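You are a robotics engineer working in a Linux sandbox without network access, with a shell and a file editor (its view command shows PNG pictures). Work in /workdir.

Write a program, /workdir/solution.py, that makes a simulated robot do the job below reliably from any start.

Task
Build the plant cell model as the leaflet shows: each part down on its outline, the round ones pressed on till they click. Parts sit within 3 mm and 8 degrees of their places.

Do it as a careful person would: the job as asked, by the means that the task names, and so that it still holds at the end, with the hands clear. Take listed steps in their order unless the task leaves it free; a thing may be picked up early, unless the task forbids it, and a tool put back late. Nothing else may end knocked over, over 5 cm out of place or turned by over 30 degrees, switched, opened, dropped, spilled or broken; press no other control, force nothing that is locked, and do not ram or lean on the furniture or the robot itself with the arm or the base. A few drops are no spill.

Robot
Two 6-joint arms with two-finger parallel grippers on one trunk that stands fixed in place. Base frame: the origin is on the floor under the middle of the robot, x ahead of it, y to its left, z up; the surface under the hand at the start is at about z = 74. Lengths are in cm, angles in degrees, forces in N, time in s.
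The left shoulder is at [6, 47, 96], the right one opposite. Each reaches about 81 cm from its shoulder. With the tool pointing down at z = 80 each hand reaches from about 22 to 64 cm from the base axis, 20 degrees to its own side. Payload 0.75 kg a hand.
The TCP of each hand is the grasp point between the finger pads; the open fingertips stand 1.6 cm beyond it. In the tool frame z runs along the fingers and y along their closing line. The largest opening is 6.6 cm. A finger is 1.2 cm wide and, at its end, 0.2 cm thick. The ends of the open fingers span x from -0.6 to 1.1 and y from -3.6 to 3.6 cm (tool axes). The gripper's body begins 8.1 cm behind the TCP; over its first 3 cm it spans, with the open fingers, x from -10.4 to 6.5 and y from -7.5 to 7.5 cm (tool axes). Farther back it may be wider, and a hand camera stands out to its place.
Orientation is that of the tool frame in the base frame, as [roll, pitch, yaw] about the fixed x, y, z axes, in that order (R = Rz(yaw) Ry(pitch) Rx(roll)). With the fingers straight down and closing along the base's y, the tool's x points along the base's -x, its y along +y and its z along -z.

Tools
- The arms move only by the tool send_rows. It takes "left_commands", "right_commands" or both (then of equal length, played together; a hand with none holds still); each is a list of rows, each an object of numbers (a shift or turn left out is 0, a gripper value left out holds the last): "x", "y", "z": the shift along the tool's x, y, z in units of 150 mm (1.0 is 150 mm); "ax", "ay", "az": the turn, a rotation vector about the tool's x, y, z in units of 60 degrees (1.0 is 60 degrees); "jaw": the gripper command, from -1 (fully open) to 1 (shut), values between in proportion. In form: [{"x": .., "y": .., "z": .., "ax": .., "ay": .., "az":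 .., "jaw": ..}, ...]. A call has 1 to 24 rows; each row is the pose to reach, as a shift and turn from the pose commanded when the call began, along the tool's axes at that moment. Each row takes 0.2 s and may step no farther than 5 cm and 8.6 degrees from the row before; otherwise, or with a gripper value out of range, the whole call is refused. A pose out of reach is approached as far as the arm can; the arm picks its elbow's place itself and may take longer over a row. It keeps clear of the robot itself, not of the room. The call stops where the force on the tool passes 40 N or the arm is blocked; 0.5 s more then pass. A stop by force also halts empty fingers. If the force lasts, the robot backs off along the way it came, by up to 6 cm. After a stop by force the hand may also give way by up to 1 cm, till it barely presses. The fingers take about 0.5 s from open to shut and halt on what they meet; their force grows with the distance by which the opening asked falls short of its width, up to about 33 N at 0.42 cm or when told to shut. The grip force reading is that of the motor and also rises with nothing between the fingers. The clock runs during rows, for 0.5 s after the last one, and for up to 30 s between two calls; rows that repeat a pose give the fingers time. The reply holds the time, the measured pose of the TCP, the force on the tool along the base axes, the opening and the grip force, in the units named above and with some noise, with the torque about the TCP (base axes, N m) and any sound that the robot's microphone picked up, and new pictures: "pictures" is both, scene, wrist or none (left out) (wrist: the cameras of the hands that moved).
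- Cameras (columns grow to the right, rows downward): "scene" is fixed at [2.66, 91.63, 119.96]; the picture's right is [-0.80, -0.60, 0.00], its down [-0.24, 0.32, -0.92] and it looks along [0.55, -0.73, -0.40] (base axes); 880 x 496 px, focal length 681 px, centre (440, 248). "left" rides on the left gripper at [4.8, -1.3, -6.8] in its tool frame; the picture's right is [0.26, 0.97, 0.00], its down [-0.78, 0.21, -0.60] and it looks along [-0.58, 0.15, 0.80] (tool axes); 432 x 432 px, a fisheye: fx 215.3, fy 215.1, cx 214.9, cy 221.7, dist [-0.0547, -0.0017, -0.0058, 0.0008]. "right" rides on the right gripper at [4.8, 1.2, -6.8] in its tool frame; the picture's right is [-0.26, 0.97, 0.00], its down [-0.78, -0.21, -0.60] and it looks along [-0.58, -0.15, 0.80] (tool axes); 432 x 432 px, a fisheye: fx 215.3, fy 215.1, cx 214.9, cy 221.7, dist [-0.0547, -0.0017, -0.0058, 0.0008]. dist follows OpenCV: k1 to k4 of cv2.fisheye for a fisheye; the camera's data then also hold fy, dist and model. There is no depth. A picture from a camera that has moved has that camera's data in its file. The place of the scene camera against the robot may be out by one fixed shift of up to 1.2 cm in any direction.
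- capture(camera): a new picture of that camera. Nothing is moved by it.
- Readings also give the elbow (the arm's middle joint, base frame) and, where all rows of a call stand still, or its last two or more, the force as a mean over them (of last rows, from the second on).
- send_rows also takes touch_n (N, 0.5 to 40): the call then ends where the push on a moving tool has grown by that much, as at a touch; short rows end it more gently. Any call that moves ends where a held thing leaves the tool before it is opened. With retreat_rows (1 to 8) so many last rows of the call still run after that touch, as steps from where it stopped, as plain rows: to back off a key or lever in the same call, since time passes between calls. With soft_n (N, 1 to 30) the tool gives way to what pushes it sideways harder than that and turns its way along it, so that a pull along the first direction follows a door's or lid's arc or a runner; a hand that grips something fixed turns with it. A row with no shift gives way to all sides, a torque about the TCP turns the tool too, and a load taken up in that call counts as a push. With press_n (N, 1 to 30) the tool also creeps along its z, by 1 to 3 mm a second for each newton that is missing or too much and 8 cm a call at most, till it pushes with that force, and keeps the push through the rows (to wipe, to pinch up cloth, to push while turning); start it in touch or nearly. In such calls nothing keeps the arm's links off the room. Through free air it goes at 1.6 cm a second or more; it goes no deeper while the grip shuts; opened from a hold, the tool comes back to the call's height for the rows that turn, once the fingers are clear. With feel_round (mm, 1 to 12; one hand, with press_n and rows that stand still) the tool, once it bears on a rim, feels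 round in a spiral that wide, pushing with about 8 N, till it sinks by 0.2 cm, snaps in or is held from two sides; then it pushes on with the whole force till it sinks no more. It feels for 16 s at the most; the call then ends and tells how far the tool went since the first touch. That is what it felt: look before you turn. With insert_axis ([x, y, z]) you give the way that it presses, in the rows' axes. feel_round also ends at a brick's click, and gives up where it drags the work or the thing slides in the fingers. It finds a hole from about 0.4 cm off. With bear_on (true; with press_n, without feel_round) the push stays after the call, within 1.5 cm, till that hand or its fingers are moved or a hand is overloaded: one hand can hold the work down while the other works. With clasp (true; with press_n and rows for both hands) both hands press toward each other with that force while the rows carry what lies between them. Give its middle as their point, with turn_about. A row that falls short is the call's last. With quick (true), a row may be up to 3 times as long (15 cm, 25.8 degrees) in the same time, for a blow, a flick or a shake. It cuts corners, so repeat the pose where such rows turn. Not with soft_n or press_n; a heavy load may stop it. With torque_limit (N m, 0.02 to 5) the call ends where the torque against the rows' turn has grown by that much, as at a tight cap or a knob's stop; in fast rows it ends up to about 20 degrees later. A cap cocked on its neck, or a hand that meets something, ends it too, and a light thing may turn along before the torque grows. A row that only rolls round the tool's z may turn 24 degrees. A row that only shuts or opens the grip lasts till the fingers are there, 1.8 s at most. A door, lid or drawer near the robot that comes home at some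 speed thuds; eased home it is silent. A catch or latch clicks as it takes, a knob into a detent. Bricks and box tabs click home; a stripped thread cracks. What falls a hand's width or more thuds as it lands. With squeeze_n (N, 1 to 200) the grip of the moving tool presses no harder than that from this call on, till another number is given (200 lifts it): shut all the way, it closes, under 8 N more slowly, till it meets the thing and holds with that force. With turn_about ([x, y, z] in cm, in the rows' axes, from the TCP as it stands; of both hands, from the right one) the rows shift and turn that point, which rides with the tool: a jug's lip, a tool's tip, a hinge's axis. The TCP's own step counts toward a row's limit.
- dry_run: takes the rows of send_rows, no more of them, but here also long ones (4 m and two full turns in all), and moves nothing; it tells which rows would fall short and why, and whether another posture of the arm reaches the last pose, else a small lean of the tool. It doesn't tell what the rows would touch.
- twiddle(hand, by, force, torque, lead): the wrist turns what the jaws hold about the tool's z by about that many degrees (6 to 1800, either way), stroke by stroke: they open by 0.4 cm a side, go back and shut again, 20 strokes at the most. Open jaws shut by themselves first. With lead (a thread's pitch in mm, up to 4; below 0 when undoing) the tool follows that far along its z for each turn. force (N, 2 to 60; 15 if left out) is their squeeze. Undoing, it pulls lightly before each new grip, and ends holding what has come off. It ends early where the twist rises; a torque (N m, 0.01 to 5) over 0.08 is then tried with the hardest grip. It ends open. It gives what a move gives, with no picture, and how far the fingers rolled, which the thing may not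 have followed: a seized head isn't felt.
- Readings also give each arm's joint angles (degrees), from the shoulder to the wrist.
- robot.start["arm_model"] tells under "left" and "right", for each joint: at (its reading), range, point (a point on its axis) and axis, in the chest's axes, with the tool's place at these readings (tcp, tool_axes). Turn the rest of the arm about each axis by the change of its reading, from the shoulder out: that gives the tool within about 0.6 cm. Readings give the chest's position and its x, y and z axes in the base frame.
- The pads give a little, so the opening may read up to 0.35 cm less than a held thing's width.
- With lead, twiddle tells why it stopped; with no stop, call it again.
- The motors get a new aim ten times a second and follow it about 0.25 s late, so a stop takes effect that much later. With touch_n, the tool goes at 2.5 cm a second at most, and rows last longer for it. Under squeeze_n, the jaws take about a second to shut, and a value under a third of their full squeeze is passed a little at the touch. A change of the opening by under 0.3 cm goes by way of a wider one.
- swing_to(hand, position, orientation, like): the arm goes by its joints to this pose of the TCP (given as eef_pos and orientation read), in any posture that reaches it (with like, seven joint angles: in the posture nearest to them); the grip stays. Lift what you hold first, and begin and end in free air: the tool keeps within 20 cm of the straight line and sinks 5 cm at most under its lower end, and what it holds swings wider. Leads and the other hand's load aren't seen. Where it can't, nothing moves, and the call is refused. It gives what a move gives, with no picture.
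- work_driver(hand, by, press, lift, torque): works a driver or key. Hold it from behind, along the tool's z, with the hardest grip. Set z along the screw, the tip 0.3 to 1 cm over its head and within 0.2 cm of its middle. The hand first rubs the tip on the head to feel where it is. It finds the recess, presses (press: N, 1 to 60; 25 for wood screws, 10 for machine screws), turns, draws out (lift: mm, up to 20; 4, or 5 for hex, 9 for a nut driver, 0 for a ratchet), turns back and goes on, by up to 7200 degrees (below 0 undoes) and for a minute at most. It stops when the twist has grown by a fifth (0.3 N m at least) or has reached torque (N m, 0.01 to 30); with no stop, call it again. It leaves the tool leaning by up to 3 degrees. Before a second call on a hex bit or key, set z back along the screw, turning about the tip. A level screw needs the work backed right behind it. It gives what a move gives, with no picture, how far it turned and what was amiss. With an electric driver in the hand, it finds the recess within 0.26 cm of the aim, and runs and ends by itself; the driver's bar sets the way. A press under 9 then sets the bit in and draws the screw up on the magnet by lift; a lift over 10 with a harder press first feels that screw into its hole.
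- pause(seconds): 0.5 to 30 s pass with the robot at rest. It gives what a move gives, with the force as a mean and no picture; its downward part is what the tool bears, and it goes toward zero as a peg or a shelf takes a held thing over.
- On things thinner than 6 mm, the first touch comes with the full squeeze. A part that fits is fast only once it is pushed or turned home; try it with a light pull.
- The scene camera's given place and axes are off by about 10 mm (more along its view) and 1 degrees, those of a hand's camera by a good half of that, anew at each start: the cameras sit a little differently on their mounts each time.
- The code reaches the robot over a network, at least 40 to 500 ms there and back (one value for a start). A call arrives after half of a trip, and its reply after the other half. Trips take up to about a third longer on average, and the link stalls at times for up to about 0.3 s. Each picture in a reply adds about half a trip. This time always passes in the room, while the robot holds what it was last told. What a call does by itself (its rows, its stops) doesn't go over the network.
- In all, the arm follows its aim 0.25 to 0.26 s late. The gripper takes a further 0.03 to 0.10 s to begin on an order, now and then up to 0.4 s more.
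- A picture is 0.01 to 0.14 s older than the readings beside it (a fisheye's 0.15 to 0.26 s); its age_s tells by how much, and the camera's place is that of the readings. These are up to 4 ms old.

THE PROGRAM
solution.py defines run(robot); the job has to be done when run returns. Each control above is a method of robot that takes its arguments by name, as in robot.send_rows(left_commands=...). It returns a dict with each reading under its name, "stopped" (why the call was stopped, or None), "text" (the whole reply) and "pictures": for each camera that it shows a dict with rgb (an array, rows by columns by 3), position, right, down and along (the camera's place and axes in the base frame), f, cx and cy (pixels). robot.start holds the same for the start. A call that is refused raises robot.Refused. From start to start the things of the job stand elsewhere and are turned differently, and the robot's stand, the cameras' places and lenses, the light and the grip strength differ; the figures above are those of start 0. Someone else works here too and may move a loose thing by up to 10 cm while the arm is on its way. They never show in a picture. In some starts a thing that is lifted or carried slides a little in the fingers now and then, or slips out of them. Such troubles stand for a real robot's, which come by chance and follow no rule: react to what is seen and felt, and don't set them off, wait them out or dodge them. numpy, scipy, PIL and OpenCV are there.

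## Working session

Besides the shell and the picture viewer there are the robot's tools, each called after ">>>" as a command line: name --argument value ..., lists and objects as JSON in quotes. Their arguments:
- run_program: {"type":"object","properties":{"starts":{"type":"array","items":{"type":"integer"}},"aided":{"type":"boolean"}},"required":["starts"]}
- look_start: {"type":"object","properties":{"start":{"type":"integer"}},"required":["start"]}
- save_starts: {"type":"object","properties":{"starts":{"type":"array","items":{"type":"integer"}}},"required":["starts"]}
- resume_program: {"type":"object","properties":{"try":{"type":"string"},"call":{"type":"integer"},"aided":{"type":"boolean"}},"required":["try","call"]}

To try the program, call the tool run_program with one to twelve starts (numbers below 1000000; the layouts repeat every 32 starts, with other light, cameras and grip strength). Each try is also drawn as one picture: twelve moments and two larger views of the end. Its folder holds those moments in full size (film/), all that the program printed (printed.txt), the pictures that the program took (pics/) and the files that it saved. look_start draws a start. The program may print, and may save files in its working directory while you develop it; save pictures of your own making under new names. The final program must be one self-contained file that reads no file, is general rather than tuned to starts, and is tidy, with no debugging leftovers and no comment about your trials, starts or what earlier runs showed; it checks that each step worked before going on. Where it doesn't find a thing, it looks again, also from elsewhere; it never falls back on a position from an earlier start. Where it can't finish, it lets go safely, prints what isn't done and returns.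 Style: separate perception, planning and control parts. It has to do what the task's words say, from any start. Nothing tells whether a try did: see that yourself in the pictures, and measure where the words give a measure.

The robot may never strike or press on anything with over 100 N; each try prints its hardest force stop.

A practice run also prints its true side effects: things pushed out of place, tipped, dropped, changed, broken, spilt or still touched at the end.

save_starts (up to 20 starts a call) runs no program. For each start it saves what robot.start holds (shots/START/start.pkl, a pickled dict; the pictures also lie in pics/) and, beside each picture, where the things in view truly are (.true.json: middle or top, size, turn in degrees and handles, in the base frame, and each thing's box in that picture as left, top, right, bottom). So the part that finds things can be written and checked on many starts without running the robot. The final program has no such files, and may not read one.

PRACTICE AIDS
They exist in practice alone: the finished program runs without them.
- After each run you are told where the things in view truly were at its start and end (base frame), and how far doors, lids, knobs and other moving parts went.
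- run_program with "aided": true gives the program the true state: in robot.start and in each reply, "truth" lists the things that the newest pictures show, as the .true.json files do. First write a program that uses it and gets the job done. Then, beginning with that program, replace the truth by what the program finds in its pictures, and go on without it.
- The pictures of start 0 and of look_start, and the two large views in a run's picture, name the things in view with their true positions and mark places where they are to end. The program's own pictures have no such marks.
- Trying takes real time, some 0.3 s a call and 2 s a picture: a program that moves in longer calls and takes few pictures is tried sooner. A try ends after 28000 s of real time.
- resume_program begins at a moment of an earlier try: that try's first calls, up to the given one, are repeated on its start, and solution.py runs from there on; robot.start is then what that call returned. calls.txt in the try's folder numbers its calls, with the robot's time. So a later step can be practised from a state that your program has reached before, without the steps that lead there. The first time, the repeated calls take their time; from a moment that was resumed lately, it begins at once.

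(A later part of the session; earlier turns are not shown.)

```bash
cd /workdir && cat src/90_main.py && cat dev/trace.py
```

```text
# ======================================================================
# The job
# ======================================================================

class Builder:
    """Goes through the leaflet's steps, trying each one anew after a setback."""

    TRIES = 5

    def __init__(self, robot):
        self.hands = Hands(robot)
        self.arms, self.bench = self.hands.arms, self.hands.bench
        self.survey, self.handling = Survey(self.hands), Handling(self.hands)
        self.weighed_base = None

    def _persist(self, step, *arguments):
        for _ in range(self.TRIES):
            try:
                return step(*arguments)
            except Setback as setback:
                last = setback
        raise last

    def _take(self, part, route):
        pick = route.pick(part, self.hands.active)
        if pick.cost == np.inf:
            part.sureness = 0.3
            raise Setback(f"the {part.kind.name} is out of reach")
        return self.handling.take(pick)

    def _move_part(self, part, slot, pull=None):
        """Takes a part once, and puts it on its slot or at least nearer to that."""
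        route = Route(self.arms, self.bench, slot, part, pull)
        load, jammed = self._take(part, route), False
        for attempt in range(6):
            put = route.put(load.arm, load.held, onto_slot=attempt < 3 and not jammed)
            try:
                if put.cost == np.inf:
                    return self.handling.set_down(load, load.origin)
                if put.on_slot:
                    return Fitting(self.handling, load, slot, put.pose).run()
                return self.handling.set_down(load, put.pose)
            except Slipped:
                raise
            except Setback as setback:
                jammed |= isinstance(setback, Jammed)
                route = Route(self.arms, self.bench, slot, pull=pull)
        self.handling.abandon(load)

    def _clear_way(self, pull):
        """Sets aside the parts that the base would push along."""
        for _ in range(self.TRIES):
            for part in pull.blockers(self.bench):
                slots = [slot for slot in self.bench.open_slots if slot.kind == part.kind]
                self._move_part(part, min(slots, key=lambda slot: apart(self.bench.base @ slot.pose, part.pose)), pull)
            self.survey.look_over(pull)
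            if not pull.blockers(self.bench):
                return
        raise Setback("the way for the cell base didn't get clear")

    def _bring_base_in_reach(self):
        """Draws the base nearer if that pays; weighed anew whenever the base turns out to have moved."""
        if self.weighed_base is not None and apart(self.weighed_base, self.bench.base) < 3:
            return
        for kind in KINDS:
            self.survey.look_for(kind)
        pull = PullPlanner(self.arms, self.bench).best()
        if pull.distance:
            self._clear_way(pull)
            self.handling.pull_base(pull)
        self.weighed_base = self.bench.base

    def _press_popped(self, latest):
        """While fewer round parts are home than placed, presses them again, beginning next to the latest slot."""
        bench, ear = self.bench, self.hands.ear
        topmost = {(slot.x, slot.y): slot for slot in bench.round_slots_filled}.values()
        for slot in sorted(topmost, key=lambda slot: apart(slot.pose, latest.pose)):
            if ear.clicks < len(bench.round_slots_filled):
                part = bench.reopen(slot)
                self.handling.press_again(self._take(part, Route(self.arms, bench, slot, part)), slot)
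        ear.clicks = len(bench.round_slots_filled)

    def _advance(self, slot):
        """Brings a part to a slot, or one grip nearer to it."""
        self._persist(self._bring_base_in_reach)
        self.survey.look_for(slot.kind)
        if not self.bench.loose(slot.kind):
            raise Setback(f"no {slot.kind.name} was found")
        self._move_part(choose_part(self.arms, self.bench, slot), slot)
        self._press_popped(slot)

    def _fill(self, slot):
        """If a slot takes many tries, the table is mapped and the base's place weighed anew."""
        failure = Setback(f"the {slot.kind.name} didn't get to its place")
        for attempt in range(5 * self.TRIES):
            if attempt and attempt % self.TRIES == 0:
                self._persist(self.survey.map_table)
                self.weighed_base = None
            try:
                self._advance(slot)
            except Setback as setback:
                failure = setback
            if slot in self.bench.placed:
                return
        raise failure

    def build(self):
        self._persist(self.hands.wake)
        self._persist(self.survey.calibrate)
        self._persist(self.survey.map_table)
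        for _ in range(len(SLOTS) + self.TRIES):
            self._fill(self.bench.open_slots[0])
            if not self.bench.open_slots:
                self._persist(self.survey.inspect)
            if not self.bench.open_slots:
                return

    def withdraw(self):
        self._persist(self.hands.park)


def run(robot):
    builder = Builder(robot)
    for stage in (builder.build, builder.withdraw):
        try:
            stage()
        except Setback as setback:
            print(f"Stopped, because {setback}.")
    if builder.bench.open_slots:
        print("Not in place:", ", ".join(slot.kind.name for slot in builder.bench.open_slots))
# ---- development only ----
import pickle, time, traceback
np.set_printoptions(precision=2,suppress=True,linewidth=220)
LIMIT=950
class Rec:
    def __init__(s,robot): s._r=robot; s.start=robot.start; s.Refused=robot.Refused; s.f=open('log.txt','w',buffering=1); s.truth=robot.start.get('truth'); s.t0=time.time(); s.clock=0; s.n=0; s.calls=[]; s.views=[]; s.last={}
    def __getattr__(s,n):
        f=getattr(s._r,n)
        def g(**k):
            if s.n>LIMIT: raise RuntimeError('too long')
            r=f(**k); s.n+=1; s.clock=r.get('clock',s.clock)
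            if n!='capture': s.last=r
            s.calls.append((n,k,{a:b for a,b in r.items() if a not in('pictures','truth') and (a!='text' or 'press_n' in k)}))
            if n=='capture': s.truth=r.get('truth')
            o=[v for a,v in r.items() if 'out of reach' in a]
            if r.get('stopped') or r.get('heard') or o: s.p('   !',n,(r.get('stopped') or '').split(': ',1)[-1][:50],r.get('heard') or '',*o)
            return r
        return g
    def p(s,*a): print(f'{s.n:4d} {s.clock:4.0f}',*a,file=s.f)
R=None; BLD=None
def _wrap(owner,name,before=None,after=None):
    f=owner[name] if isinstance(owner,dict) else getattr(owner,name)
    def g(*a,**k):
        if before: before(*a,**k)
        try: r=f(*a,**k)
        except Setback as e:
            if not hasattr(e,'told'): e.told=1; R.p('SETBACK',name,e)
            raise
        if after: after(r,*a,**k)
        return r
    if isinstance(owner,dict): owner[name]=g
    else: setattr(owner,name,g)
def _pose(T): return f"({T[0,3]:.1f},{T[1,3]:.1f},{T[2,3]:.2f} y{yaw_of(T):.0f} l{lean_of(T):.0f})"
def _tool(T): return f"h{bearing(-T[:2,0]):.0f} t{tilt_of(T):.0f}"
def _true(kind,T):
    ts=[t for t in R.truth or [] if kind.name in t['name']]
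    if not ts: return ''
    t=min(ts,key=lambda t:np.linalg.norm(np.array(t['centre'])-T[:3,3])); B=[b for b in R.truth if 'base' in b['name']]
    s=f"TRUE {t['centre'][:2]} z{t['foot_top_z'][0]} y{t['yaw']:.0f} l{t['tilt']}"
    if B:
        c=carry(inverse(level_frame(*B[0]['centre'][:2],76,B[0]['yaw'])),t['centre']); sl=min([x for x in SLOTS if x.kind==kind],key=lambda x:np.hypot(x.x-c[0],x.y-c[1]))
        if np.hypot(sl.x-c[0],sl.y-c[1])<3: s+=f" slot{c[:2]-(sl.x,sl.y)} {wrap(t['yaw']-B[0]['yaw']-sl.yaw,180):.0f}"
    return s
def _shot(r,arm,base):
    import inspect
    R.views.append(dict(n=R.n,h=arm.side,rgb=r.rgb.astype(np.uint8),joints=arm.joints,gap=arm.gap,values=arm.model.values.copy(),given=arm.model.given_mount,base=BLD.bench.base.copy(),placed=[SLOTS.index(x) for x in BLD.bench.placed],truth=R.truth,by=[f.function for f in inspect.stack(0)[1:9] if f.function not in('g','look')][:3],notes=[]))
def _note(*a): R.views[-1]['notes'].append(a)
_wrap(Arm,'shoot',after=_shot)
def _survey(r,s):
    R.p('base',_pose(s.bench.base),'sights',len(s.calibration.sights),'worst',np.sort(abs(s.calibration._misses(np.concatenate([m.values for m in s.calibration.models]))))[-3:])
    for k in KINDS: R.p('  ',k.name[:6],*[f"{_pose(p.pose)}{p.sureness:.2f}" for p in s.bench.parts if p.kind==k])
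_wrap(Survey,'map_table',after=_survey)
_wrap(Survey,'look_for',before=lambda s,k:len(s.bench.sure(k))<s.bench.wanted(k) and R.p('LOOK FOR',k.name))
_wrap(Survey,'inspect',before=lambda s:R.p('INSPECT'),after=lambda r,s:R.p('INSPECTED',len(s.bench.placed)))
_wrap(PullPlanner,'best',after=lambda r,s:R.p('pull',round(r.distance,1),r.arm and r.arm.side,[p.kind.name for p in (r.blockers(s.bench) if r.distance else [])]))
_wrap(Handling,'pull_base',after=lambda r,s,p:R.p('pulled',_pose(s.bench.base)))
_wrap(Handling,'take',before=lambda s,p:R.p('TAKE',p.part.kind.name,p.arm.side,_pose(p.part.pose),_tool(p.part.pose@p.grip),f"skew {wrap(bearing(-p.grip[:2,0]),180)*(not p.part.kind.round):.0f} gap {p.gap:.1f}/{p.height} cost {p.cost:.1f}"),after=lambda r,s,p:R.p('  held',r.held[:3,3],'gap',r.arm.gap))
def _rs(r,v,kind,guess,*a): _note('standing',kind.name,guess,r[0],r[1]); R.p('    stand',R.views[-1]['by'][0][:9],twist_of(inverse(guess)@r[0])[[0,1,2,5]],f'{r[1]:.2f}',_pose(r[0]),_true(kind,r[0]))
_wrap(globals(),'refit_standing',after=_rs)
def _rh(r,v,kind,held): _note('held',kind.name,held,r[0],r[1]); R.p('    inhand',twist_of(inverse(held)@r[0]),f'{r[1]:.2f}')
_wrap(globals(),'refit_held',after=_rh)
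def _loc(r,s,v,*a):
    if r is None: R.p('    NO BASE')
    else: _note('base',r.pose,r.hits,r.support); R.fit=r
_wrap(BaseTracker,'locate',after=_loc)
_wrap(Fitting,'_sight',after=lambda r,s:R.p('    sight',s.load.miss(s.goal),R.fit.hits,f'{R.fit.support:.2f}'))
_wrap(Fitting,'run',before=lambda s:R.p('FIT',SLOTS.index(s.slot),_tool(s.load.tool_for(s.goal))),after=lambda r,s:R.p('  OK' if s.slot in s.bench.placed else '  NOT OK',SLOTS.index(s.slot),_true(s.slot.kind,s.goal)))
FIT=None
_wrap(Fitting,'_enter',before=lambda s:globals().__setitem__('FIT',s),after=lambda r,s:r and R.p('    lower 0',s.load.miss(s.goal)[:3],R.last[s.arm.side+'_wrist_force']))
_wrap(Arm,'sink',before=lambda s,*a:R.p('    hover',FIT.load.miss(FIT._hover)[:3]),after=lambda r,s,*a:R.p('    lower 1',FIT.load.miss(FIT.goal)[:3],R.last[s.side+'_wrist_force']))
_wrap(Arm,'feel_in',after=lambda r,s,f:R.p('    feel',f,[v for k,v in R.last.items() if 'went since' in k]))
_wrap(Arm,'settle',after=lambda r,s,p,pt,*a,**k:R.p('    settle',carry(s.tool,pt)-carry(p,pt)))
_wrap(Handling,'set_down',before=lambda s,l,p:R.p('SET',_pose(p),_tool(l.tool_for(p))))
_wrap(globals(),'seat_support',after=lambda r,*a:R.p('    seat',round(r,2)))
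_wrap(Handling,'check')
_wrap(Handling,'press_again',before=lambda s,l,sl:R.p('SETBACK (info) press again',sl.kind.name))
for _n in('_fill','_advance','_move_part','_bring_base_in_reach'): _wrap(Builder,_n)
_wrap(Builder,'build',before=lambda s:globals().__setitem__('BLD',s))
_run=run
def run(robot):
    global R
    R=Rec(robot)
    try: _run(R)
    except BaseException: R.p(traceback.format_exc()); print('CRASH')
    finally:
        R.p('END placed',len(BLD.bench.placed),'real',round(time.time()-R.t0),'cpu',round(time.process_time()),'pics',len(R.views))
        st={k:v for k,v in robot.start.items()}
        pickle.dump(dict(start=st,views=R.views,calls=R.calls),open('rec.pkl','wb'))
```

```bash
cd /workdir && cat src/40_bench.py src/85_handling.py
```

```text
# ======================================================================
# Perception: what is known of the table
# ======================================================================

@dataclass
class Bench:
    """The cell base, the slots that hold their parts, the sightings of loose parts, and those that didn't last."""
    base: np.ndarray
    terrain: Terrain = None
    parts: list = field(default_factory=list)
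    placed: list = field(default_factory=list)
    vanished: list = field(default_factory=list)

    @property
    def open_slots(self):
        return [slot for slot in SLOTS if slot not in self.placed]

    @property
    def round_slots_filled(self):
        return [slot for slot in SLOTS if slot.kind.round and slot in self.placed]

    @property
    def placed_parts(self):
        return [Part(slot.kind, self.base @ slot.pose) for slot in self.placed]

    def ground(self, point):
        """The height at which a part would stand at that point."""
        if off_base(self.base, point) < 0:
            return FLOOR_Z + max((part.kind.height for part in self.placed_parts if part.bears(point)), default=0)
        if self.terrain is None:
            return TABLE_Z + Terrain.TRAY_FLOOR / 2
        return min(self.terrain.at(self.terrain.heights, point), TABLE_Z + Terrain.TRAY_FLOOR)

    def wanted(self, kind):
        return sum(slot.kind == kind for slot in self.open_slots)

    def loose(self, kind):
        """The surest sightings of a kind, as many as the model still needs."""
        sightings = [part for part in self.parts if part.kind == kind]
        return sorted(sightings, key=lambda part: -part.sureness)[:self.wanted(kind)]

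    def sure(self, kind):
        return [part for part in self.loose(kind) if part.sureness > 0.5]

    @property
    def loose_parts(self):
        return [part for kind in KINDS for part in self.loose(kind)]

    def reopen(self, slot):
        """Counts a slot's part as loose again, and returns it."""
        self.placed.remove(slot)
        self.parts.append(Part(slot.kind, self.base @ slot.pose))
        return self.parts[-1]

    def update(self, view, kinds=KINDS, aim=None):
        """Takes in what a view shows of the loose parts, and doubts those that it should show and doesn't."""
        kinds = [kind for kind in kinds if self.wanted(kind)]
        missed = [part for part in self.parts if part is aim or (part.kind in kinds and shows(view, part))]
        for seen in PartFinder(view, self.ground).find(kinds, missed):
            if seen.among(self.placed_parts, 1):
                continue
            part = seen.among(self.parts, 2)
            if not part:
                seen.failed_grips = (seen.among(self.vanished, 2) or seen).failed_grips
                self.parts.append(seen)
                continue
            if seen.sureness > part.sureness - 0.25 or part in missed:
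                part.move_to(seen.pose)
            part.sureness = min(max(part.sureness, seen.sureness) + 0.15 * min(part.sureness, seen.sureness), 1)
            missed = [other for other in missed if other is not part]
        for part in missed:
            part.sureness *= 0.5
        self.vanished += [part for part in missed if part.sureness < 0.3]
        self.parts = [part for part in distinct(self.parts) if part.sureness >= 0.3]

    def confirm(self, part, view):
        """Whether a view that is aimed at a part shows it about where it was."""
        part.sureness = min(part.sureness, 0.55)
        self.update(view, [part.kind], aim=part)
        return part in self.parts
# ======================================================================
# Control: handling the parts
# ======================================================================

class Slipped(Setback):
    """A part has left the hand."""


class Jammed(Setback):
    """A part won't go on its slot as it is held."""


@dataclass
class Load:
    """A part in a hand: its pose in the tool, the opening that holds it, and where it was taken."""
    arm: Arm
    kind: Kind
    held: np.ndarray
    width: float
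    origin: np.ndarray

    @property
    def pose(self):
        return self.arm.tool @ self.held

    @property
    def foot(self):
        return self.held[:3, 3]

    @property
    def points(self):
        return carry(self.held, SHAPES[self.kind].cloud[::4])

    @property
    def lost(self):
        return self.arm.gap < min(self.width, self.kind.width) - 0.7

    def tool_for(self, pose):
        return pose @ inverse(self.held)

    def miss(self, pose):
        """The twist from a pose to where the part is."""
        return twist_of(inverse(pose) @ self.pose)


class Handling:
    """Taking, carrying and setting down one part; each step checks itself and raises Setback if it fails."""

    ABOVE = 4.0

    def __init__(self, hands):
        self.hands, self.bench = hands, hands.bench

    def take(self, pick):
        arm, part, kind = pick.arm, pick.part, pick.part.kind
        planned = part.pose
        part.failed_grips.append((heading_of(planned @ pick.grip), pick.height))
        self.hands.go(arm, raised(planned @ pick.grip, self.ABOVE), pick.gap)
        if not self.bench.confirm(part, self.hands.look(arm)):
            raise Setback(f"the {kind.name} wasn't seen where it was")
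        if apart(part.pose, planned) > 1.5 or abs(yaw_of(inverse(planned) @ part.pose)) > 12:
            part.failed_grips.pop()
            raise Setback(f"the {kind.name} has moved")
        if apart(part.pose @ pick.grip, arm.tool) > 0.4:
            arm.move(raised(part.pose @ pick.grip, self.ABOVE - 1), free=True)
        try:
            self._surround(pick)
            return self._close_on(pick)
        except Setback:
            arm.grip(pick.gap)
            arm.move(raised(arm.tool, self.ABOVE))
            raise

    def _surround(self, pick):
        """Brings the open fingers down round the part, correcting by sight."""
        arm, part, kind = pick.arm, pick.part, pick.part.kind
        ground = self.bench.ground(part.middle)
        room = np.array((0.14, 0.25, 0.23) if kind.dome else (0.3, 0.25, 0.3))
        arrived = arm.move(part.pose @ pick.grip, step=1.0)
        for attempt, leniency in enumerate((1, 1.2, 1.4, 1.7)):
            if attempt:
                arrived = arm.settle(part.pose @ pick.grip, GRIP_POINT, 0.06, tries=2)
            pose, support = refit_standing(self.hands.look(arm), kind, part.pose, ground, 0.7, (-6, 0, 6))
            if support < 0.5:
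                part.sureness = 0.4
            if support < 0.5 or not arrived:
                break
            level = part.pose[2, 3] if attempt else standing_level(pose[2, 3], ground)
            part.move_to(drawn_to_height(pose, arm.camera, level))
            miss = carry(arm.tool, GRIP_POINT) - carry(part.pose @ pick.grip, GRIP_POINT) + (0, 0, 0.06)
            if (abs(miss @ level_axes(heading_of(arm.tool))) < leniency * room).all():
                return
        raise Setback(f"the fingers didn't get round the {kind.name}")

    def _close_on(self, pick):
        """Shuts the fingers gently, and firmly only once the part is seen to sit well between them."""
        arm, part, kind = pick.arm, pick.part, pick.part.kind
        arm.grip(0, squeeze=8)
        planned, skew = inverse(pick.grip), wrap(heading_of(pick.grip), 90)
        width = kind.length if abs(planned[1, 0]) > 0.7 and not kind.round else kind.width
        before = inverse(arm.tool) @ part.pose
        guess = arm.tool @ shifted(before, (0, -before[1, 3], 0))
        pose, support = refit_standing(self.hands.look(arm), kind, guess, self.bench.ground(part.middle), 0.5,
                                       np.arange(min(skew, 0) - 8, max(skew, 0) + 9, 4))
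        held = inverse(arm.tool) @ pose
        along, across, depth = abs(held - planned)[:3, 3]
        if support > 0.5:
            part.move_to(pose)
            if along < (0.35 if kind.round else 0.8) and across < 0.2 and depth < 0.45 and abs(arm.gap - width) < 0.3:
                arm.grip(0)
                if -0.4 < arm.gap - width < 0.15:
                    self.bench.parts.remove(part)
                    return Load(arm, kind, held, arm.gap, pose)
        raise Setback(f"the grip on the {kind.name} didn't hold")

    def check(self, load):
        """Raises Slipped if the part is no longer between the fingers."""
        if "left the tool" in (load.arm.stopped or ""):
            load.arm.grip(0)
        if load.lost:
            self.bench.parts.append(Part(load.kind, levelled(load.pose, self.bench.ground(load.pose[:3, 3])), 0.5))
            load.arm.grip(load.width + 1.5)
            raise Slipped(f"the {load.kind.name} slipped out")

    def carry(self, load, pose):
        try:
            self.hands.go(load.arm, load.tool_for(pose), load=load.points)
        finally:
            self.check(load)

    def release(self, load):
        arm = load.arm
        arm.grip(min(arm.gap + 1.1, WIDEST_GAP))
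        arm.move(raised(arm.tool, self.ABOVE))

    def press_again(self, load, slot):
        """Presses a round part down where it sits; it counts as placed unless it pops off as it is let go."""
        load.arm.nudge(load.tool_for(raised(load.pose, -0.4)), load.foot, free=False)
        clicks = self.hands.ear.clicks
        self.release(load)
        self.bench.placed.append(slot)
        if self.hands.ear.clicks < clicks:
            self.bench.reopen(slot)

    def set_down(self, load, pose):
        self.carry(load, raised(pose, 1.8))
        load.arm.move(load.tool_for(raised(pose, -0.2)), step=0.5)
        self.check(load)
        if load.miss(pose)[2] > 1.3:
            raise Setback(f"there is something under the {load.kind.name}")
        self._let_go(load)

    def abandon(self, load):
        """Lowers the part onto whatever is under it, and leaves it there."""
        foot = load.pose[:3, 3]
        load.arm.move(raised(load.arm.tool, self.bench.ground(foot) - foot[2]), step=0.5)
        self._let_go(load)

    def _let_go(self, load):
        self.bench.parts.append(Part(load.kind, levelled(load.pose, self.bench.ground(load.pose[:3, 3]))))
        self.release(load)

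    def pull_base(self, pull):
        arm, start = pull.arm, pull.start
        self.hands.go(arm, raised(start @ pull.grip, self.ABOVE), PullPlanner.GAP)
        base = self.hands.find_base(arm)
        if apart(base, start) > 1.5:
            raise Setback("the cell base isn't where it was")
        arm.move(raised(base @ pull.grip, 2), free=True)
        arm.move(base @ pull.grip, step=0.7)
        arm.grip(0)
        if arm.gap > RIM_WIDTH - 0.5:
            grip = inverse(self.bench.base) @ arm.tool
            arm.move(shifted(arm.tool, (-pull.distance, 0, 0)), step=1.0)
            self.bench.base = levelled(arm.tool @ inverse(grip), FLOOR_Z)
            arm.move(arm.tool)
        arm.grip(PullPlanner.GAP)
        arm.move(raised(arm.tool, self.ABOVE + 3))
        if self.hands.find_base(arm)[0, 3] > pull.end[0, 3] + 3:
            raise Setback("the cell base didn't come along")


class Fitting:
    """Puts a held part on its slot: over it by sight, down by feel, and home till it clicks if it is round."""

    HIGH = 3.2
    HOVER = 1.2
    TRIES = 6
    PLAIN_TRIES = 3

    def __init__(self, handling, load, slot, pose):
        self.handling, self.hands, self.bench = handling, handling.hands, handling.bench
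        self.load, self.arm, self.slot = load, load.arm, slot
        self.goal, self.place = pose, inverse(self.bench.base) @ pose
        self.entry = 0.65 if slot.kind.round else 0.55
        self.clicks_before = self.hands.ear.clicks

    def run(self):
        self.handling.carry(self.load, raised(self.goal, self.HIGH))
        self._sight()
        for attempt in range(self.TRIES):
            self._line_up()
            if self._snap_on(attempt) if self.slot.kind.round else self._lay_on(attempt):
                self.handling.release(self.load)
                return self._verify()
            self._back_off()
        raise Jammed(f"the {self.slot.kind.name} wouldn't go down")

    def _sight(self):
        """Looks at the held part and at the base; either may have moved so far that a new plan is needed."""
        load, wanted = self.load, self.load.tool_for(self.goal)
        self.handling.check(load)
        view = self.hands.look(self.arm)
        load.held = refit_held(view, load.kind, load.held)[0]
        view.cover(carry(load.pose, SHAPES[load.kind].cloud))
        base = self.hands.see_base(view)
        if base is None:
            self.hands.find_base(self.arm, load)
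            raise Setback("the cell base wasn't in sight")
        self.goal = base @ self.place
        change = twist_of(inverse(wanted) @ load.tool_for(self.goal))
        if np.linalg.norm(change[:3]) > 2 or np.linalg.norm(change[3:]) > 8:
            raise Setback("the cell base or the held part has moved")

    @property
    def _height(self):
        return self.load.miss(self.goal)[2]

    @property
    def _held_up(self):
        return self._height > self.HOVER + 0.4

    @property
    def _hover(self):
        """Where the part waits so as to sink squarely onto its peg or rib."""
        above = np.clip(self._height, self.HOVER - 0.15, self.HOVER + 0.1) - self.entry
        return shifted(raised(self.goal, self.entry), above * self.arm.sinking_way(self.load.foot))

    def _line_up(self):
        load = self.load
        for _ in range(4):
            if not self.arm.settle(load.tool_for(self._hover), load.foot, 0.05, tries=4):
                self.handling.check(load)
                raise Setback(f"the {self.arm.side} hand was stopped over the cell base")
            self._sight()
            if apart(load.pose, self._hover) < 0.07 and abs(load.miss(self.goal)[5]) < 1 and not self._held_up:
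                break
        if apart(load.pose, self._hover) > 0.3 or self._held_up:
            raise Setback(f"the {load.kind.name} can't be brought over its place")

    def _enter(self):
        """Lowers the part, and presses it down if it passes over its peg or rib."""
        self.clicks_before = self.hands.ear.clicks
        self.arm.sink(self.load.foot, self._height - 0.2)
        if -0.2 < self._height - self.entry < 0 and not self._clicked:
            self.arm.sink(self.load.foot, 0.3)
        self.handling.check(self.load)
        if self._height > self.entry - 0.15 and not self._clicked:
            return False
        home = raised(self.goal, -0.4 if self.slot.kind.round else -0.25)
        self.arm.nudge(self.load.tool_for(home), self.load.foot, free=False)
        self.handling.check(self.load)
        return True

    @property
    def _clicked(self):
        return self.hands.ear.clicks > self.clicks_before

    def _snap_on(self, attempt):
        if (self._enter() or attempt >= self.PLAIN_TRIES) and not self._clicked:
            self.arm.feel_in(12 + 2 * attempt)
        return self._clicked

    def _lay_on(self, attempt):
        if not self._enter():
            if attempt < self.PLAIN_TRIES:
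                return False
            self.arm.feel_in(5)
        self._sight()
        miss = self.load.miss(self.goal)
        return np.linalg.norm(miss[:2]) < 0.25 and miss[2] < 0.35 and np.linalg.norm(miss[3:5]) < 7

    def _back_off(self):
        arm = self.arm
        if not arm.aim_known:
            arm.move(raised(arm.tool, self.HIGH))
            arm.swing(arm.tool)
        else:
            arm.move(raised(arm.tool, max(self.HOVER - self._height, 0.5)), step=0.5)
        self._sight()

    def _verify(self):
        """Books the part as placed if it has clicked and stayed so, or is seen on its outline."""
        slot = self.slot
        self.bench.placed.append(slot)
        if slot.kind.round and self._clicked:
            return
        view = self.hands.look(self.arm)
        base = self.hands.see_base(view)
        if slot.kind.round or seat_support(view, slot.kind, self.goal if base is None else base @ self.place) < 0.6:
            self.bench.reopen(slot)
```

```bash
cd /workdir && cat src/70_arm.py src/80_skills.py
```

```text
# ======================================================================
# Control: one arm
# ======================================================================

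@dataclass
class Ear:
    """Counts the round parts that are home, by the sounds with which they snap on and pop off."""
    clicks: int = 0

    def listen(self, reply):
        heard = reply.get("heard") or ""
        self.clicks += heard.count("snap") - heard.count("pop")


class Arm:
    """Moves one hand between true poses, allowing for the sag and friction of its joints."""

    SAG = np.array([0.0, 1.49, 0.34, 0.35, 0.15, 0.0])
    FRICTION = np.array([0.15, 0.35, 0.24, 0.18, 0.28, 0.18])
    LOADED_FRICTION = np.array([0.0, 0.9, 0.24, 0.0, 0.0, 0.0])
    ROW_UNITS = {"x": 15, "y": 15, "z": 15, "ax": 60, "ay": 60, "az": 60}
    ROWS_PER_CALL = 24

    def __init__(self, robot, side, ear):
        start, picture = robot.start, robot.start["pictures"][side]
        self.robot, self.side, self.outward = robot, side, 1 if side == "left" else -1
        self.kinematics = Kinematics(start["arm_model"][side], np.array(start["chest position"]))
        self.lens = Lens(picture)
        self.ear, self.trim = ear, np.zeros(6)
        self._note(start)
        left, _, right = np.linalg.svd(np.array([picture["right"], picture["down"], picture["along"]]).T)
        self.model = ArmModel(self.kinematics, inverse(self.read_pose) @ frame(picture["position"], left @ right))
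        self.aim, self.aim_known = self.read_pose, False

    def _note(self, reply):
        axes = Rotation.from_euler("xyz", reply[self.side + "_orientation"], degrees=True).as_matrix()
        self.read_pose = frame(reply[self.side + "_eef_pos"], axes)
        self.joints = self.kinematics.inverse(self.read_pose)
        angles = np.delete(reply[self.side + "_joint angles"], 2)
        if angles[2] < 35 or angles[4] < 8:
            self.joints = angles
        self.gap = reply[self.side + "_finger_gap"]
        self.stopped = reply.get("stopped") or next((key for key in reply if "out of reach" in key), None)
        self.ear.listen(reply)

    @property
    def tool(self):
        return self.model.tool(self.joints)

    @property
    def camera(self):
        return self.model.camera(self.joints)

    def heading_to(self, point):
        return bearing(point[:2] - self.kinematics.shoulder[:2])

    def shoot(self, base):
        rgb = self.robot.capture(camera=self.side)["pictures"][self.side]["rgb"]
        return View(rgb, self.lens, self.camera, Fingers(self.model.mount, self.gap), base)

    def _sag(self, joints):
        leverage = self.kinematics.leverage(joints)
        return self.SAG * leverage + self.trim, self.FRICTION + self.LOADED_FRICTION * abs(leverage)

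    def _play(self, commands, gap=None, **options):
        """Sends commanded joint angles as rows; False if the robot stopped on the way."""
        poses = []
        for pose in map(self.kinematics.forward, commands):
            last = poses[-1] if poses else self.aim
            step = twist_of(inverse(last) @ pose)
            count = int(max(np.linalg.norm(step[:3]) / 4.8, np.linalg.norm(step[3:]) / 8.4)) + 1
            poses += [last @ twist(step * k / count) for k in range(1, count + 1)]
        for first in range(0, len(poses), self.ROWS_PER_CALL):
            batch = poses[first:first + self.ROWS_PER_CALL]
            if not self._send([twist_of(inverse(self.aim) @ pose) for pose in batch], gap, **options):
                return False
            self.aim = batch[-1]
        return True

    def _send(self, steps, gap=None, **options):
        rows = [{key: float(value / size) for (key, size), value in zip(self.ROW_UNITS.items(), step)}
                for step in steps]
        if gap is not None:
            rows = [dict(row, jaw=float(np.clip(1 - 2 * gap / WIDEST_GAP, -1, 1))) for row in rows]
        return self._call(self.robot.send_rows, **{self.side + "_commands": rows}, **options)

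    def _call(self, control, **arguments):
        try:
            self._note(control(**arguments))
        except self.robot.Refused as refusal:
            self.stopped = str(refusal)
            return False
        if self.stopped:
            self._lose_aim()
        return not self.stopped

    def _lose_aim(self):
        """After a stop or a press, the commanded pose is known only roughly."""
        self.aim, self.aim_known = self.kinematics.forward(self.joints - self._sag(self.joints)[0]), False

    def follow(self, path, gap=None, free=False):
        """Goes through joint angles, each joint led by its friction, and eases the lead off at the end.

        In free air, what is left over trims the next commands.
        """
        commands, last, lead = [], self.joints, 0
        for joints in path:
            sag, friction = self._sag(joints)
            lead = lead if joints is last else friction * np.clip((joints - last) / 0.04, -1, 1)
            commands.append(joints - sag + lead)
            last = joints
        commands += commands[-1:] * 2 + [last - sag]
        idle = np.ptp([self.joints, *path], axis=0) < 1e-6
        arrived = self._play(np.where(idle, self.kinematics.inverse(self.aim), commands), gap)
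        if arrived and free:
            self.trim = np.clip(self.trim + 0.4 * np.clip(self.joints - last, -0.5, 0.5), -0.8, 0.8)
        return arrived

    def line(self, start, end, step):
        shift, swing = end[:3, 3] - start[:3, 3], turn_of(end[:3, :3] @ start[:3, :3].T)
        count = int(max(np.linalg.norm(shift) / step, np.linalg.norm(swing) / 7.5)) + 1
        return [self.model.joints(frame(start[:3, 3] + shift * k / count, turn(swing * k / count) @ start[:3, :3]))
                for k in range(1, count + 1)]

    def move(self, pose, step=1.5, free=False):
        return self.follow(self.line(self.tool, pose, step), free=free)

    def _rates(self, point):
        """Shift of a point of the tool, and turn of the tool, per degree of each joint."""
        jacobian = self.kinematics.jacobian(self.joints)
        return jacobian[:3] + np.radians(np.cross(jacobian[3:].T, self.tool[:3, :3] @ point)).T, jacobian[3:]

    def _creep(self, change, distance, free=False):
        shares = np.linspace(0, 1, int(distance / 0.3) + 2)[1:]
        return self.follow([self.joints + share * change for share in shares], free=free)

    def nudge(self, pose, point, free=True):
        """Brings a point of the tool to where a pose nearby has it, by the joints that move most finely."""
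        tool, (shifts, swings) = self.tool, self._rates(point)
        shift, swing = carry(pose, point) - carry(tool, point), turn_of(pose[:3, :3] @ tool[:3, :3].T)
        for used in ([3, 4, 5], [1, 3, 4, 5], [0, 1, 4, 5]):
            change = np.zeros(6)
            change[used] = np.linalg.lstsq(np.vstack([5 * shifts[:2], shifts[2], swings[2]])[:, used],
                                           np.r_[5 * shift[:2], shift[2], swing[2]], rcond=None)[0]
            if abs(shifts[2] @ change - shift[2]) < 0.1 and np.linalg.norm(swings @ change - swing) < 1.5:
                return self._creep(change, np.linalg.norm(shift), free)
        return self.move(pose, 0.4, free)

    def sinking_way(self, point):
        """The line, per cm of height, on which the shoulder alone moves a point of the tool."""
        way = self._rates(point)[0][:, 1]
        return way / way[2]

    def sink(self, point, depth):
        """Lowers a point of the tool by the shoulder alone, so that friction can't bend its way."""
        return self._creep(-depth / self._rates(point)[0][2, 1] * np.eye(6)[1], depth)

    def settle(self, pose, point, tolerance, tries=5):
        """Brings a point of the tool into place, within a tolerance as seen from above."""
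        for _ in range(tries):
            miss = carry(pose, point) - carry(self.tool, point)
            if np.linalg.norm(miss * (1, 1, 0.4)) < tolerance:
                break
            if not (self.nudge(pose, point) if np.linalg.norm(miss) < 0.6 else self.move(pose, 0.8, free=True)):
                return False
        return True

    def arc(self, start, end):
        """Tool poses from one to another by way of the joints, with the height on a straight ramp."""
        first, last = self.model.joints(start), self.model.joints(end)
        count = int(max(np.linalg.norm(end[:3, 3] - start[:3, 3]) / 3.5, abs(last - first).max() / 7.0)) + 1
        shares = np.linspace(0, 1, count + 1)
        poses = np.array([self.model.tool(first + share * (last - first)) for share in shares])
        poses[:, 2, 3] = start[2, 3] + shares * (end[2, 3] - start[2, 3])
        return poses

    def travel(self, goal, height, gap=None):
        """Rises to a clear height, goes over and comes straight down to the goal."""
        up, over = (raised(end, max(height - end[2, 3], 0)) for end in (self.tool, goal))
        if not self.aim_known:
            self.move(raised(up, 1))
            self.swing(self.tool)
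        path = self.line(self.tool, up, 1.8)
        path += path[-1:] + [self.model.joints(pose) for pose in self.arc(up, over)[1:]]
        if over[2, 3] > goal[2, 3] + 0.2:
            path += path[-1:] + self.line(over, goal, 1.8)
        self.trim = self.trim / 2
        if self.follow(path, gap, free=True):
            return True
        if "out of reach" in self.stopped and self.tool[2, 3] > height - 1.5:
            self.move(raised(self.tool, 5))
            return self.swing(raised(over, 5)) and self.follow(self.line(self.tool, goal, 1.8), gap)
        return False

    def swing(self, pose):
        """Goes by the joints through free air; afterwards the commanded pose is known again."""
        joints = self.model.joints(pose)
        command = joints - self.SAG * self.kinematics.leverage(joints)
        aim = self.kinematics.forward(command)
        angles = Rotation.from_matrix(aim[:3, :3]).as_euler("xyz", degrees=True)
        if self._call(self.robot.swing_to, hand=self.side, position=aim[:3, 3].tolist(), orientation=angles.tolist(),
                      like=np.insert(command, 2, 0).tolist()):
            self.aim, self.aim_known, self.trim = aim, True, np.zeros(6)
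        return not self.stopped

    def feel_in(self, force):
        """Presses straight down, and feels round for the way in if the load doesn't sink at once."""
        down = self.read_pose[:3, :3].T @ (0, 0, -1)
        self._send([np.zeros(6)], press_n=force, feel_round=5, insert_axis=down.tolist())
        self._lose_aim()

    def grip(self, gap, squeeze=200):
        return self._send([np.zeros(6)], gap, squeeze_n=squeeze)


# ======================================================================
# Control: looking round
# ======================================================================

class Setback(Exception):
    """A step didn't work; what is known of the table has been brought up to date."""


class Hands:
    """Both arms at the table: one works while the other waits aside."""

    def __init__(self, robot):
        self.ear = Ear()
        self.arms = [Arm(robot, "right", self.ear), Arm(robot, "left", self.ear)]
        self.bench = Bench(level_frame(48, 0, FLOOR_Z, 0))
        self.tracker = BaseTracker()
        self.active = None

    @staticmethod
    def _parking(arm):
        return frame((30, 42 * arm.outward, 97), tool_axes(0))

    def wake(self):
        for arm in self.arms:
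            arm.swing(raised(arm.tool, 2))
        self.active = self.arms[1]
        self.park()
        self.active = self.arms[0]

    @property
    def in_turn(self):
        """The arm at work, then the other."""
        return sorted(self.arms, key=lambda arm: arm is not self.active)

    def park(self):
        if self.active:
            self.go(self.active, self._parking(self.active), WIDEST_GAP)
            self.active = None

    def try_go(self, arm, goal, gap=None, load=np.zeros((0, 3))):
        """Takes a hand to a pose, over all that is known to be in the way; False if it was stopped."""
        if arm is not self.active:
            self.park()
            self.active = arm
        height = 85.0
        if self.bench.terrain:
            height = max(min(arm.tool[2, 3], goal[2, 3]), 80.0)
            path = arm.arc(*(raised(end, max(height - end[2, 3], 0)) for end in (arm.tool, goal)))
            path[:, 2, 3] = height
            height += np.clip(1.3 - Obstacles(self.bench).headroom(path, gap or arm.gap, load), 0, 12)
        return arm.travel(goal, height, gap)

    def go(self, arm, goal, gap=None, load=np.zeros((0, 3))):
        if not self.try_go(arm, goal, gap, load):
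            raise Setback(f"the {arm.side} hand was stopped on its way")

    def look(self, arm):
        return arm.shoot(self.bench.base)

    def see_base(self, view, anew=False):
        """The base's pose as a view shows it, or None."""
        fit = (self.tracker.discover if anew else self.tracker.locate)(view, self.bench.placed)
        if fit is None:
            return None
        view.base = self.bench.base = levelled(view.pose @ fit.pose, FLOOR_Z)
        return view.pose @ fit.pose

    def find_base(self, arm, load=None):
        """The base's pose, seen from where the hand is or else from higher up."""
        for lookout in (None, (44, 14, 94), (44, 0, 94), (50, 28, 94)):
            if lookout:
                place = np.multiply(lookout, (1, arm.outward, 1))
                self.try_go(arm, frame(place, tool_axes(arm.heading_to(place), 10)))
            view = self.look(arm)
            if load:
                view.cover(carry(load.pose, SHAPES[load.kind].cloud))
            base = self.see_base(view)
            if base is not None:
                return base
        raise Setback("the cell base wasn't found")

    def look_at(self, point, swivel=0.0):
        """A close view of a point on the table, from as near above it as an arm comes."""
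        arm = self.active if self.active and abs(point[1]) < 8 else self.arms[int(point[1] > 0)]
        heading, backs = arm.heading_to(point), np.arange(-10, 40, 2)
        places = np.r_[point[:2], max(point[2] + 6, 83)] - backs[:, None] * heading_vector(heading)
        tools = frame(places, tool_axes(heading + swivel, np.minimum(backs, 20)))
        costs = np.maximum(strain(arm, tools) + Obstacles(self.bench).cost(tools, [WIDEST_GAP]), 4)
        if costs.min() < 12:
            self.try_go(arm, tools[np.argmin(costs + 0.01 * abs(backs - 0.5))], WIDEST_GAP)
        return self.look(arm)


class Survey:
    """Finds the cell base, calibrates both arms on it, and maps the table."""

    STATIONS = ((38, 10, -15), (54, 22, 10), (62, 44, 10), (38, 46, -15))
    CALIBRATION_VIEWS = ((-70, 0, 84), (0, 0, 90), (0, 30, 85), (100, 0, 84), (150, -20, 86),
                         (45, 30, 84), (-45, 30, 84), (0, 15, 83), (125, -25, 85))

    def __init__(self, hands):
        self.hands, self.bench = hands, hands.bench
        self.calibration = Calibration([arm.model for arm in hands.arms])

    def _tour(self, height=95.0, heading=0.0):
        """Views of the whole table."""
        for arm, (x, y, tilt) in itertools.product(self.hands.in_turn, self.STATIONS):
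            if self.hands.try_go(arm, frame((x, y * arm.outward, height), tool_axes(heading * arm.outward, tilt))):
                yield self.hands.look(arm)

    def _calibrate_arm(self, arm):
        """Sights the base in several postures of the arm."""
        sighted = 0
        for swivel, tilt, height in self.CALIBRATION_VIEWS:
            heading = arm.heading_to(self.bench.base[:3, 3])
            tool = frame((*self.bench.base[:2, 3], height), tool_axes(heading + swivel * arm.outward, tilt))
            tool = shifted(tool, -4 * heading_vector(heading))
            while np.linalg.norm(arm.kinematics.wrist(tool)) > 57:
                tool = shifted(tool, -heading_vector(heading))
            if sighted == 5 or not self.hands.try_go(arm, tool):
                continue
            fit = self.hands.tracker.locate(self.hands.look(arm), [])
            if fit and fit.hits > 220:
                if apart(arm.camera @ fit.pose, self.bench.base) > (6, 3, 1.5, 1.5, 1.5)[sighted]:
                    self.calibration.note_base_moved()
                self.calibration.add_sight(arm.model, arm.joints, fit.pose)
                self.calibration.solve()
                self.bench.base = levelled(arm.camera @ fit.pose, FLOOR_Z)
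                sighted += 1
        if sighted < 3:
            raise Setback(f"the {arm.side} hand didn't see enough of the cell base")

    def calibrate(self):
        views = itertools.chain(self._tour(), self._tour(90, -35), self._tour(90, 35))
        if all(self.hands.see_base(view, anew=True) is None for view in views):
            raise Setback("the cell base wasn't found")
        for arm in self.hands.in_turn:
            self._calibrate_arm(arm)

    def map_table(self):
        views = []
        for view in self._tour():
            self.hands.see_base(view)
            self.bench.update(view)
            views.append(view)
        if len(views) < len(self.STATIONS):
            raise Setback("the table couldn't be looked over")
        self.bench.terrain = Terrain(views, self.bench.loose_parts)

    def _search_views(self, kind):
        """Views of where parts of a kind were last seen, then of the whole table, then of the cell base."""
        unsure = [part for part in self.bench.vanished + self.bench.parts if part.kind == kind and part.sureness <= 0.5]
        for part in unsure[:-4:-1]:
            yield from (self.hands.look_at(part.middle, swivel) for swivel in (0, 50, -50))
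        yield from self._tour(92, -25)
        yield from self._tour(88, 25)
        yield from (self.hands.look_at(corner) for corner in base_corners(self.bench.base))

    def look_for(self, kind):
        """Looks round until all the loose parts of a kind are surely known, or there is nowhere left to look."""
        views = self._search_views(kind)
        while len(self.bench.sure(kind)) < self.bench.wanted(kind) and (view := next(views, None)):
            self.bench.update(view)

    def look_over(self, pull):
        """Looks for parts on the strip of table over which the cell base is to be drawn."""
        self.hands.go(pull.arm, frame((38, pull.start[1, 3], 92), tool_axes(0, -15)))
        view = self.hands.look(pull.arm)
        self.hands.see_base(view)
        self.bench.update(view)
        if apart(self.bench.base, pull.start) > 1.5:
            raise Setback("the cell base has moved")

    def inspect(self):
        """Looks the model over, and opens the slots again on which the parts plainly don't sit."""
        doubts = dict.fromkeys(self.bench.placed, 0)
        for swivel in (0, 0, 40, -40, 0, 70, -70):
            if not doubts:
                return
            view = self.hands.look_at((self.bench.base @ min(doubts, key=doubts.get).pose)[:3, 3], swivel)
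            base = self.hands.see_base(view)
            if base is None:
                continue
            for slot in [slot for slot in doubts if shows(view, Part(slot.kind, base @ slot.pose))]:
                doubts[slot] += 1
                if seat_support(view, slot.kind, base @ slot.pose) > (0.35 if slot.kind.round else 0.6):
                    del doubts[slot]
        for slot in [slot for slot, count in doubts.items() if count > 2]:
            self.bench.reopen(slot)
```

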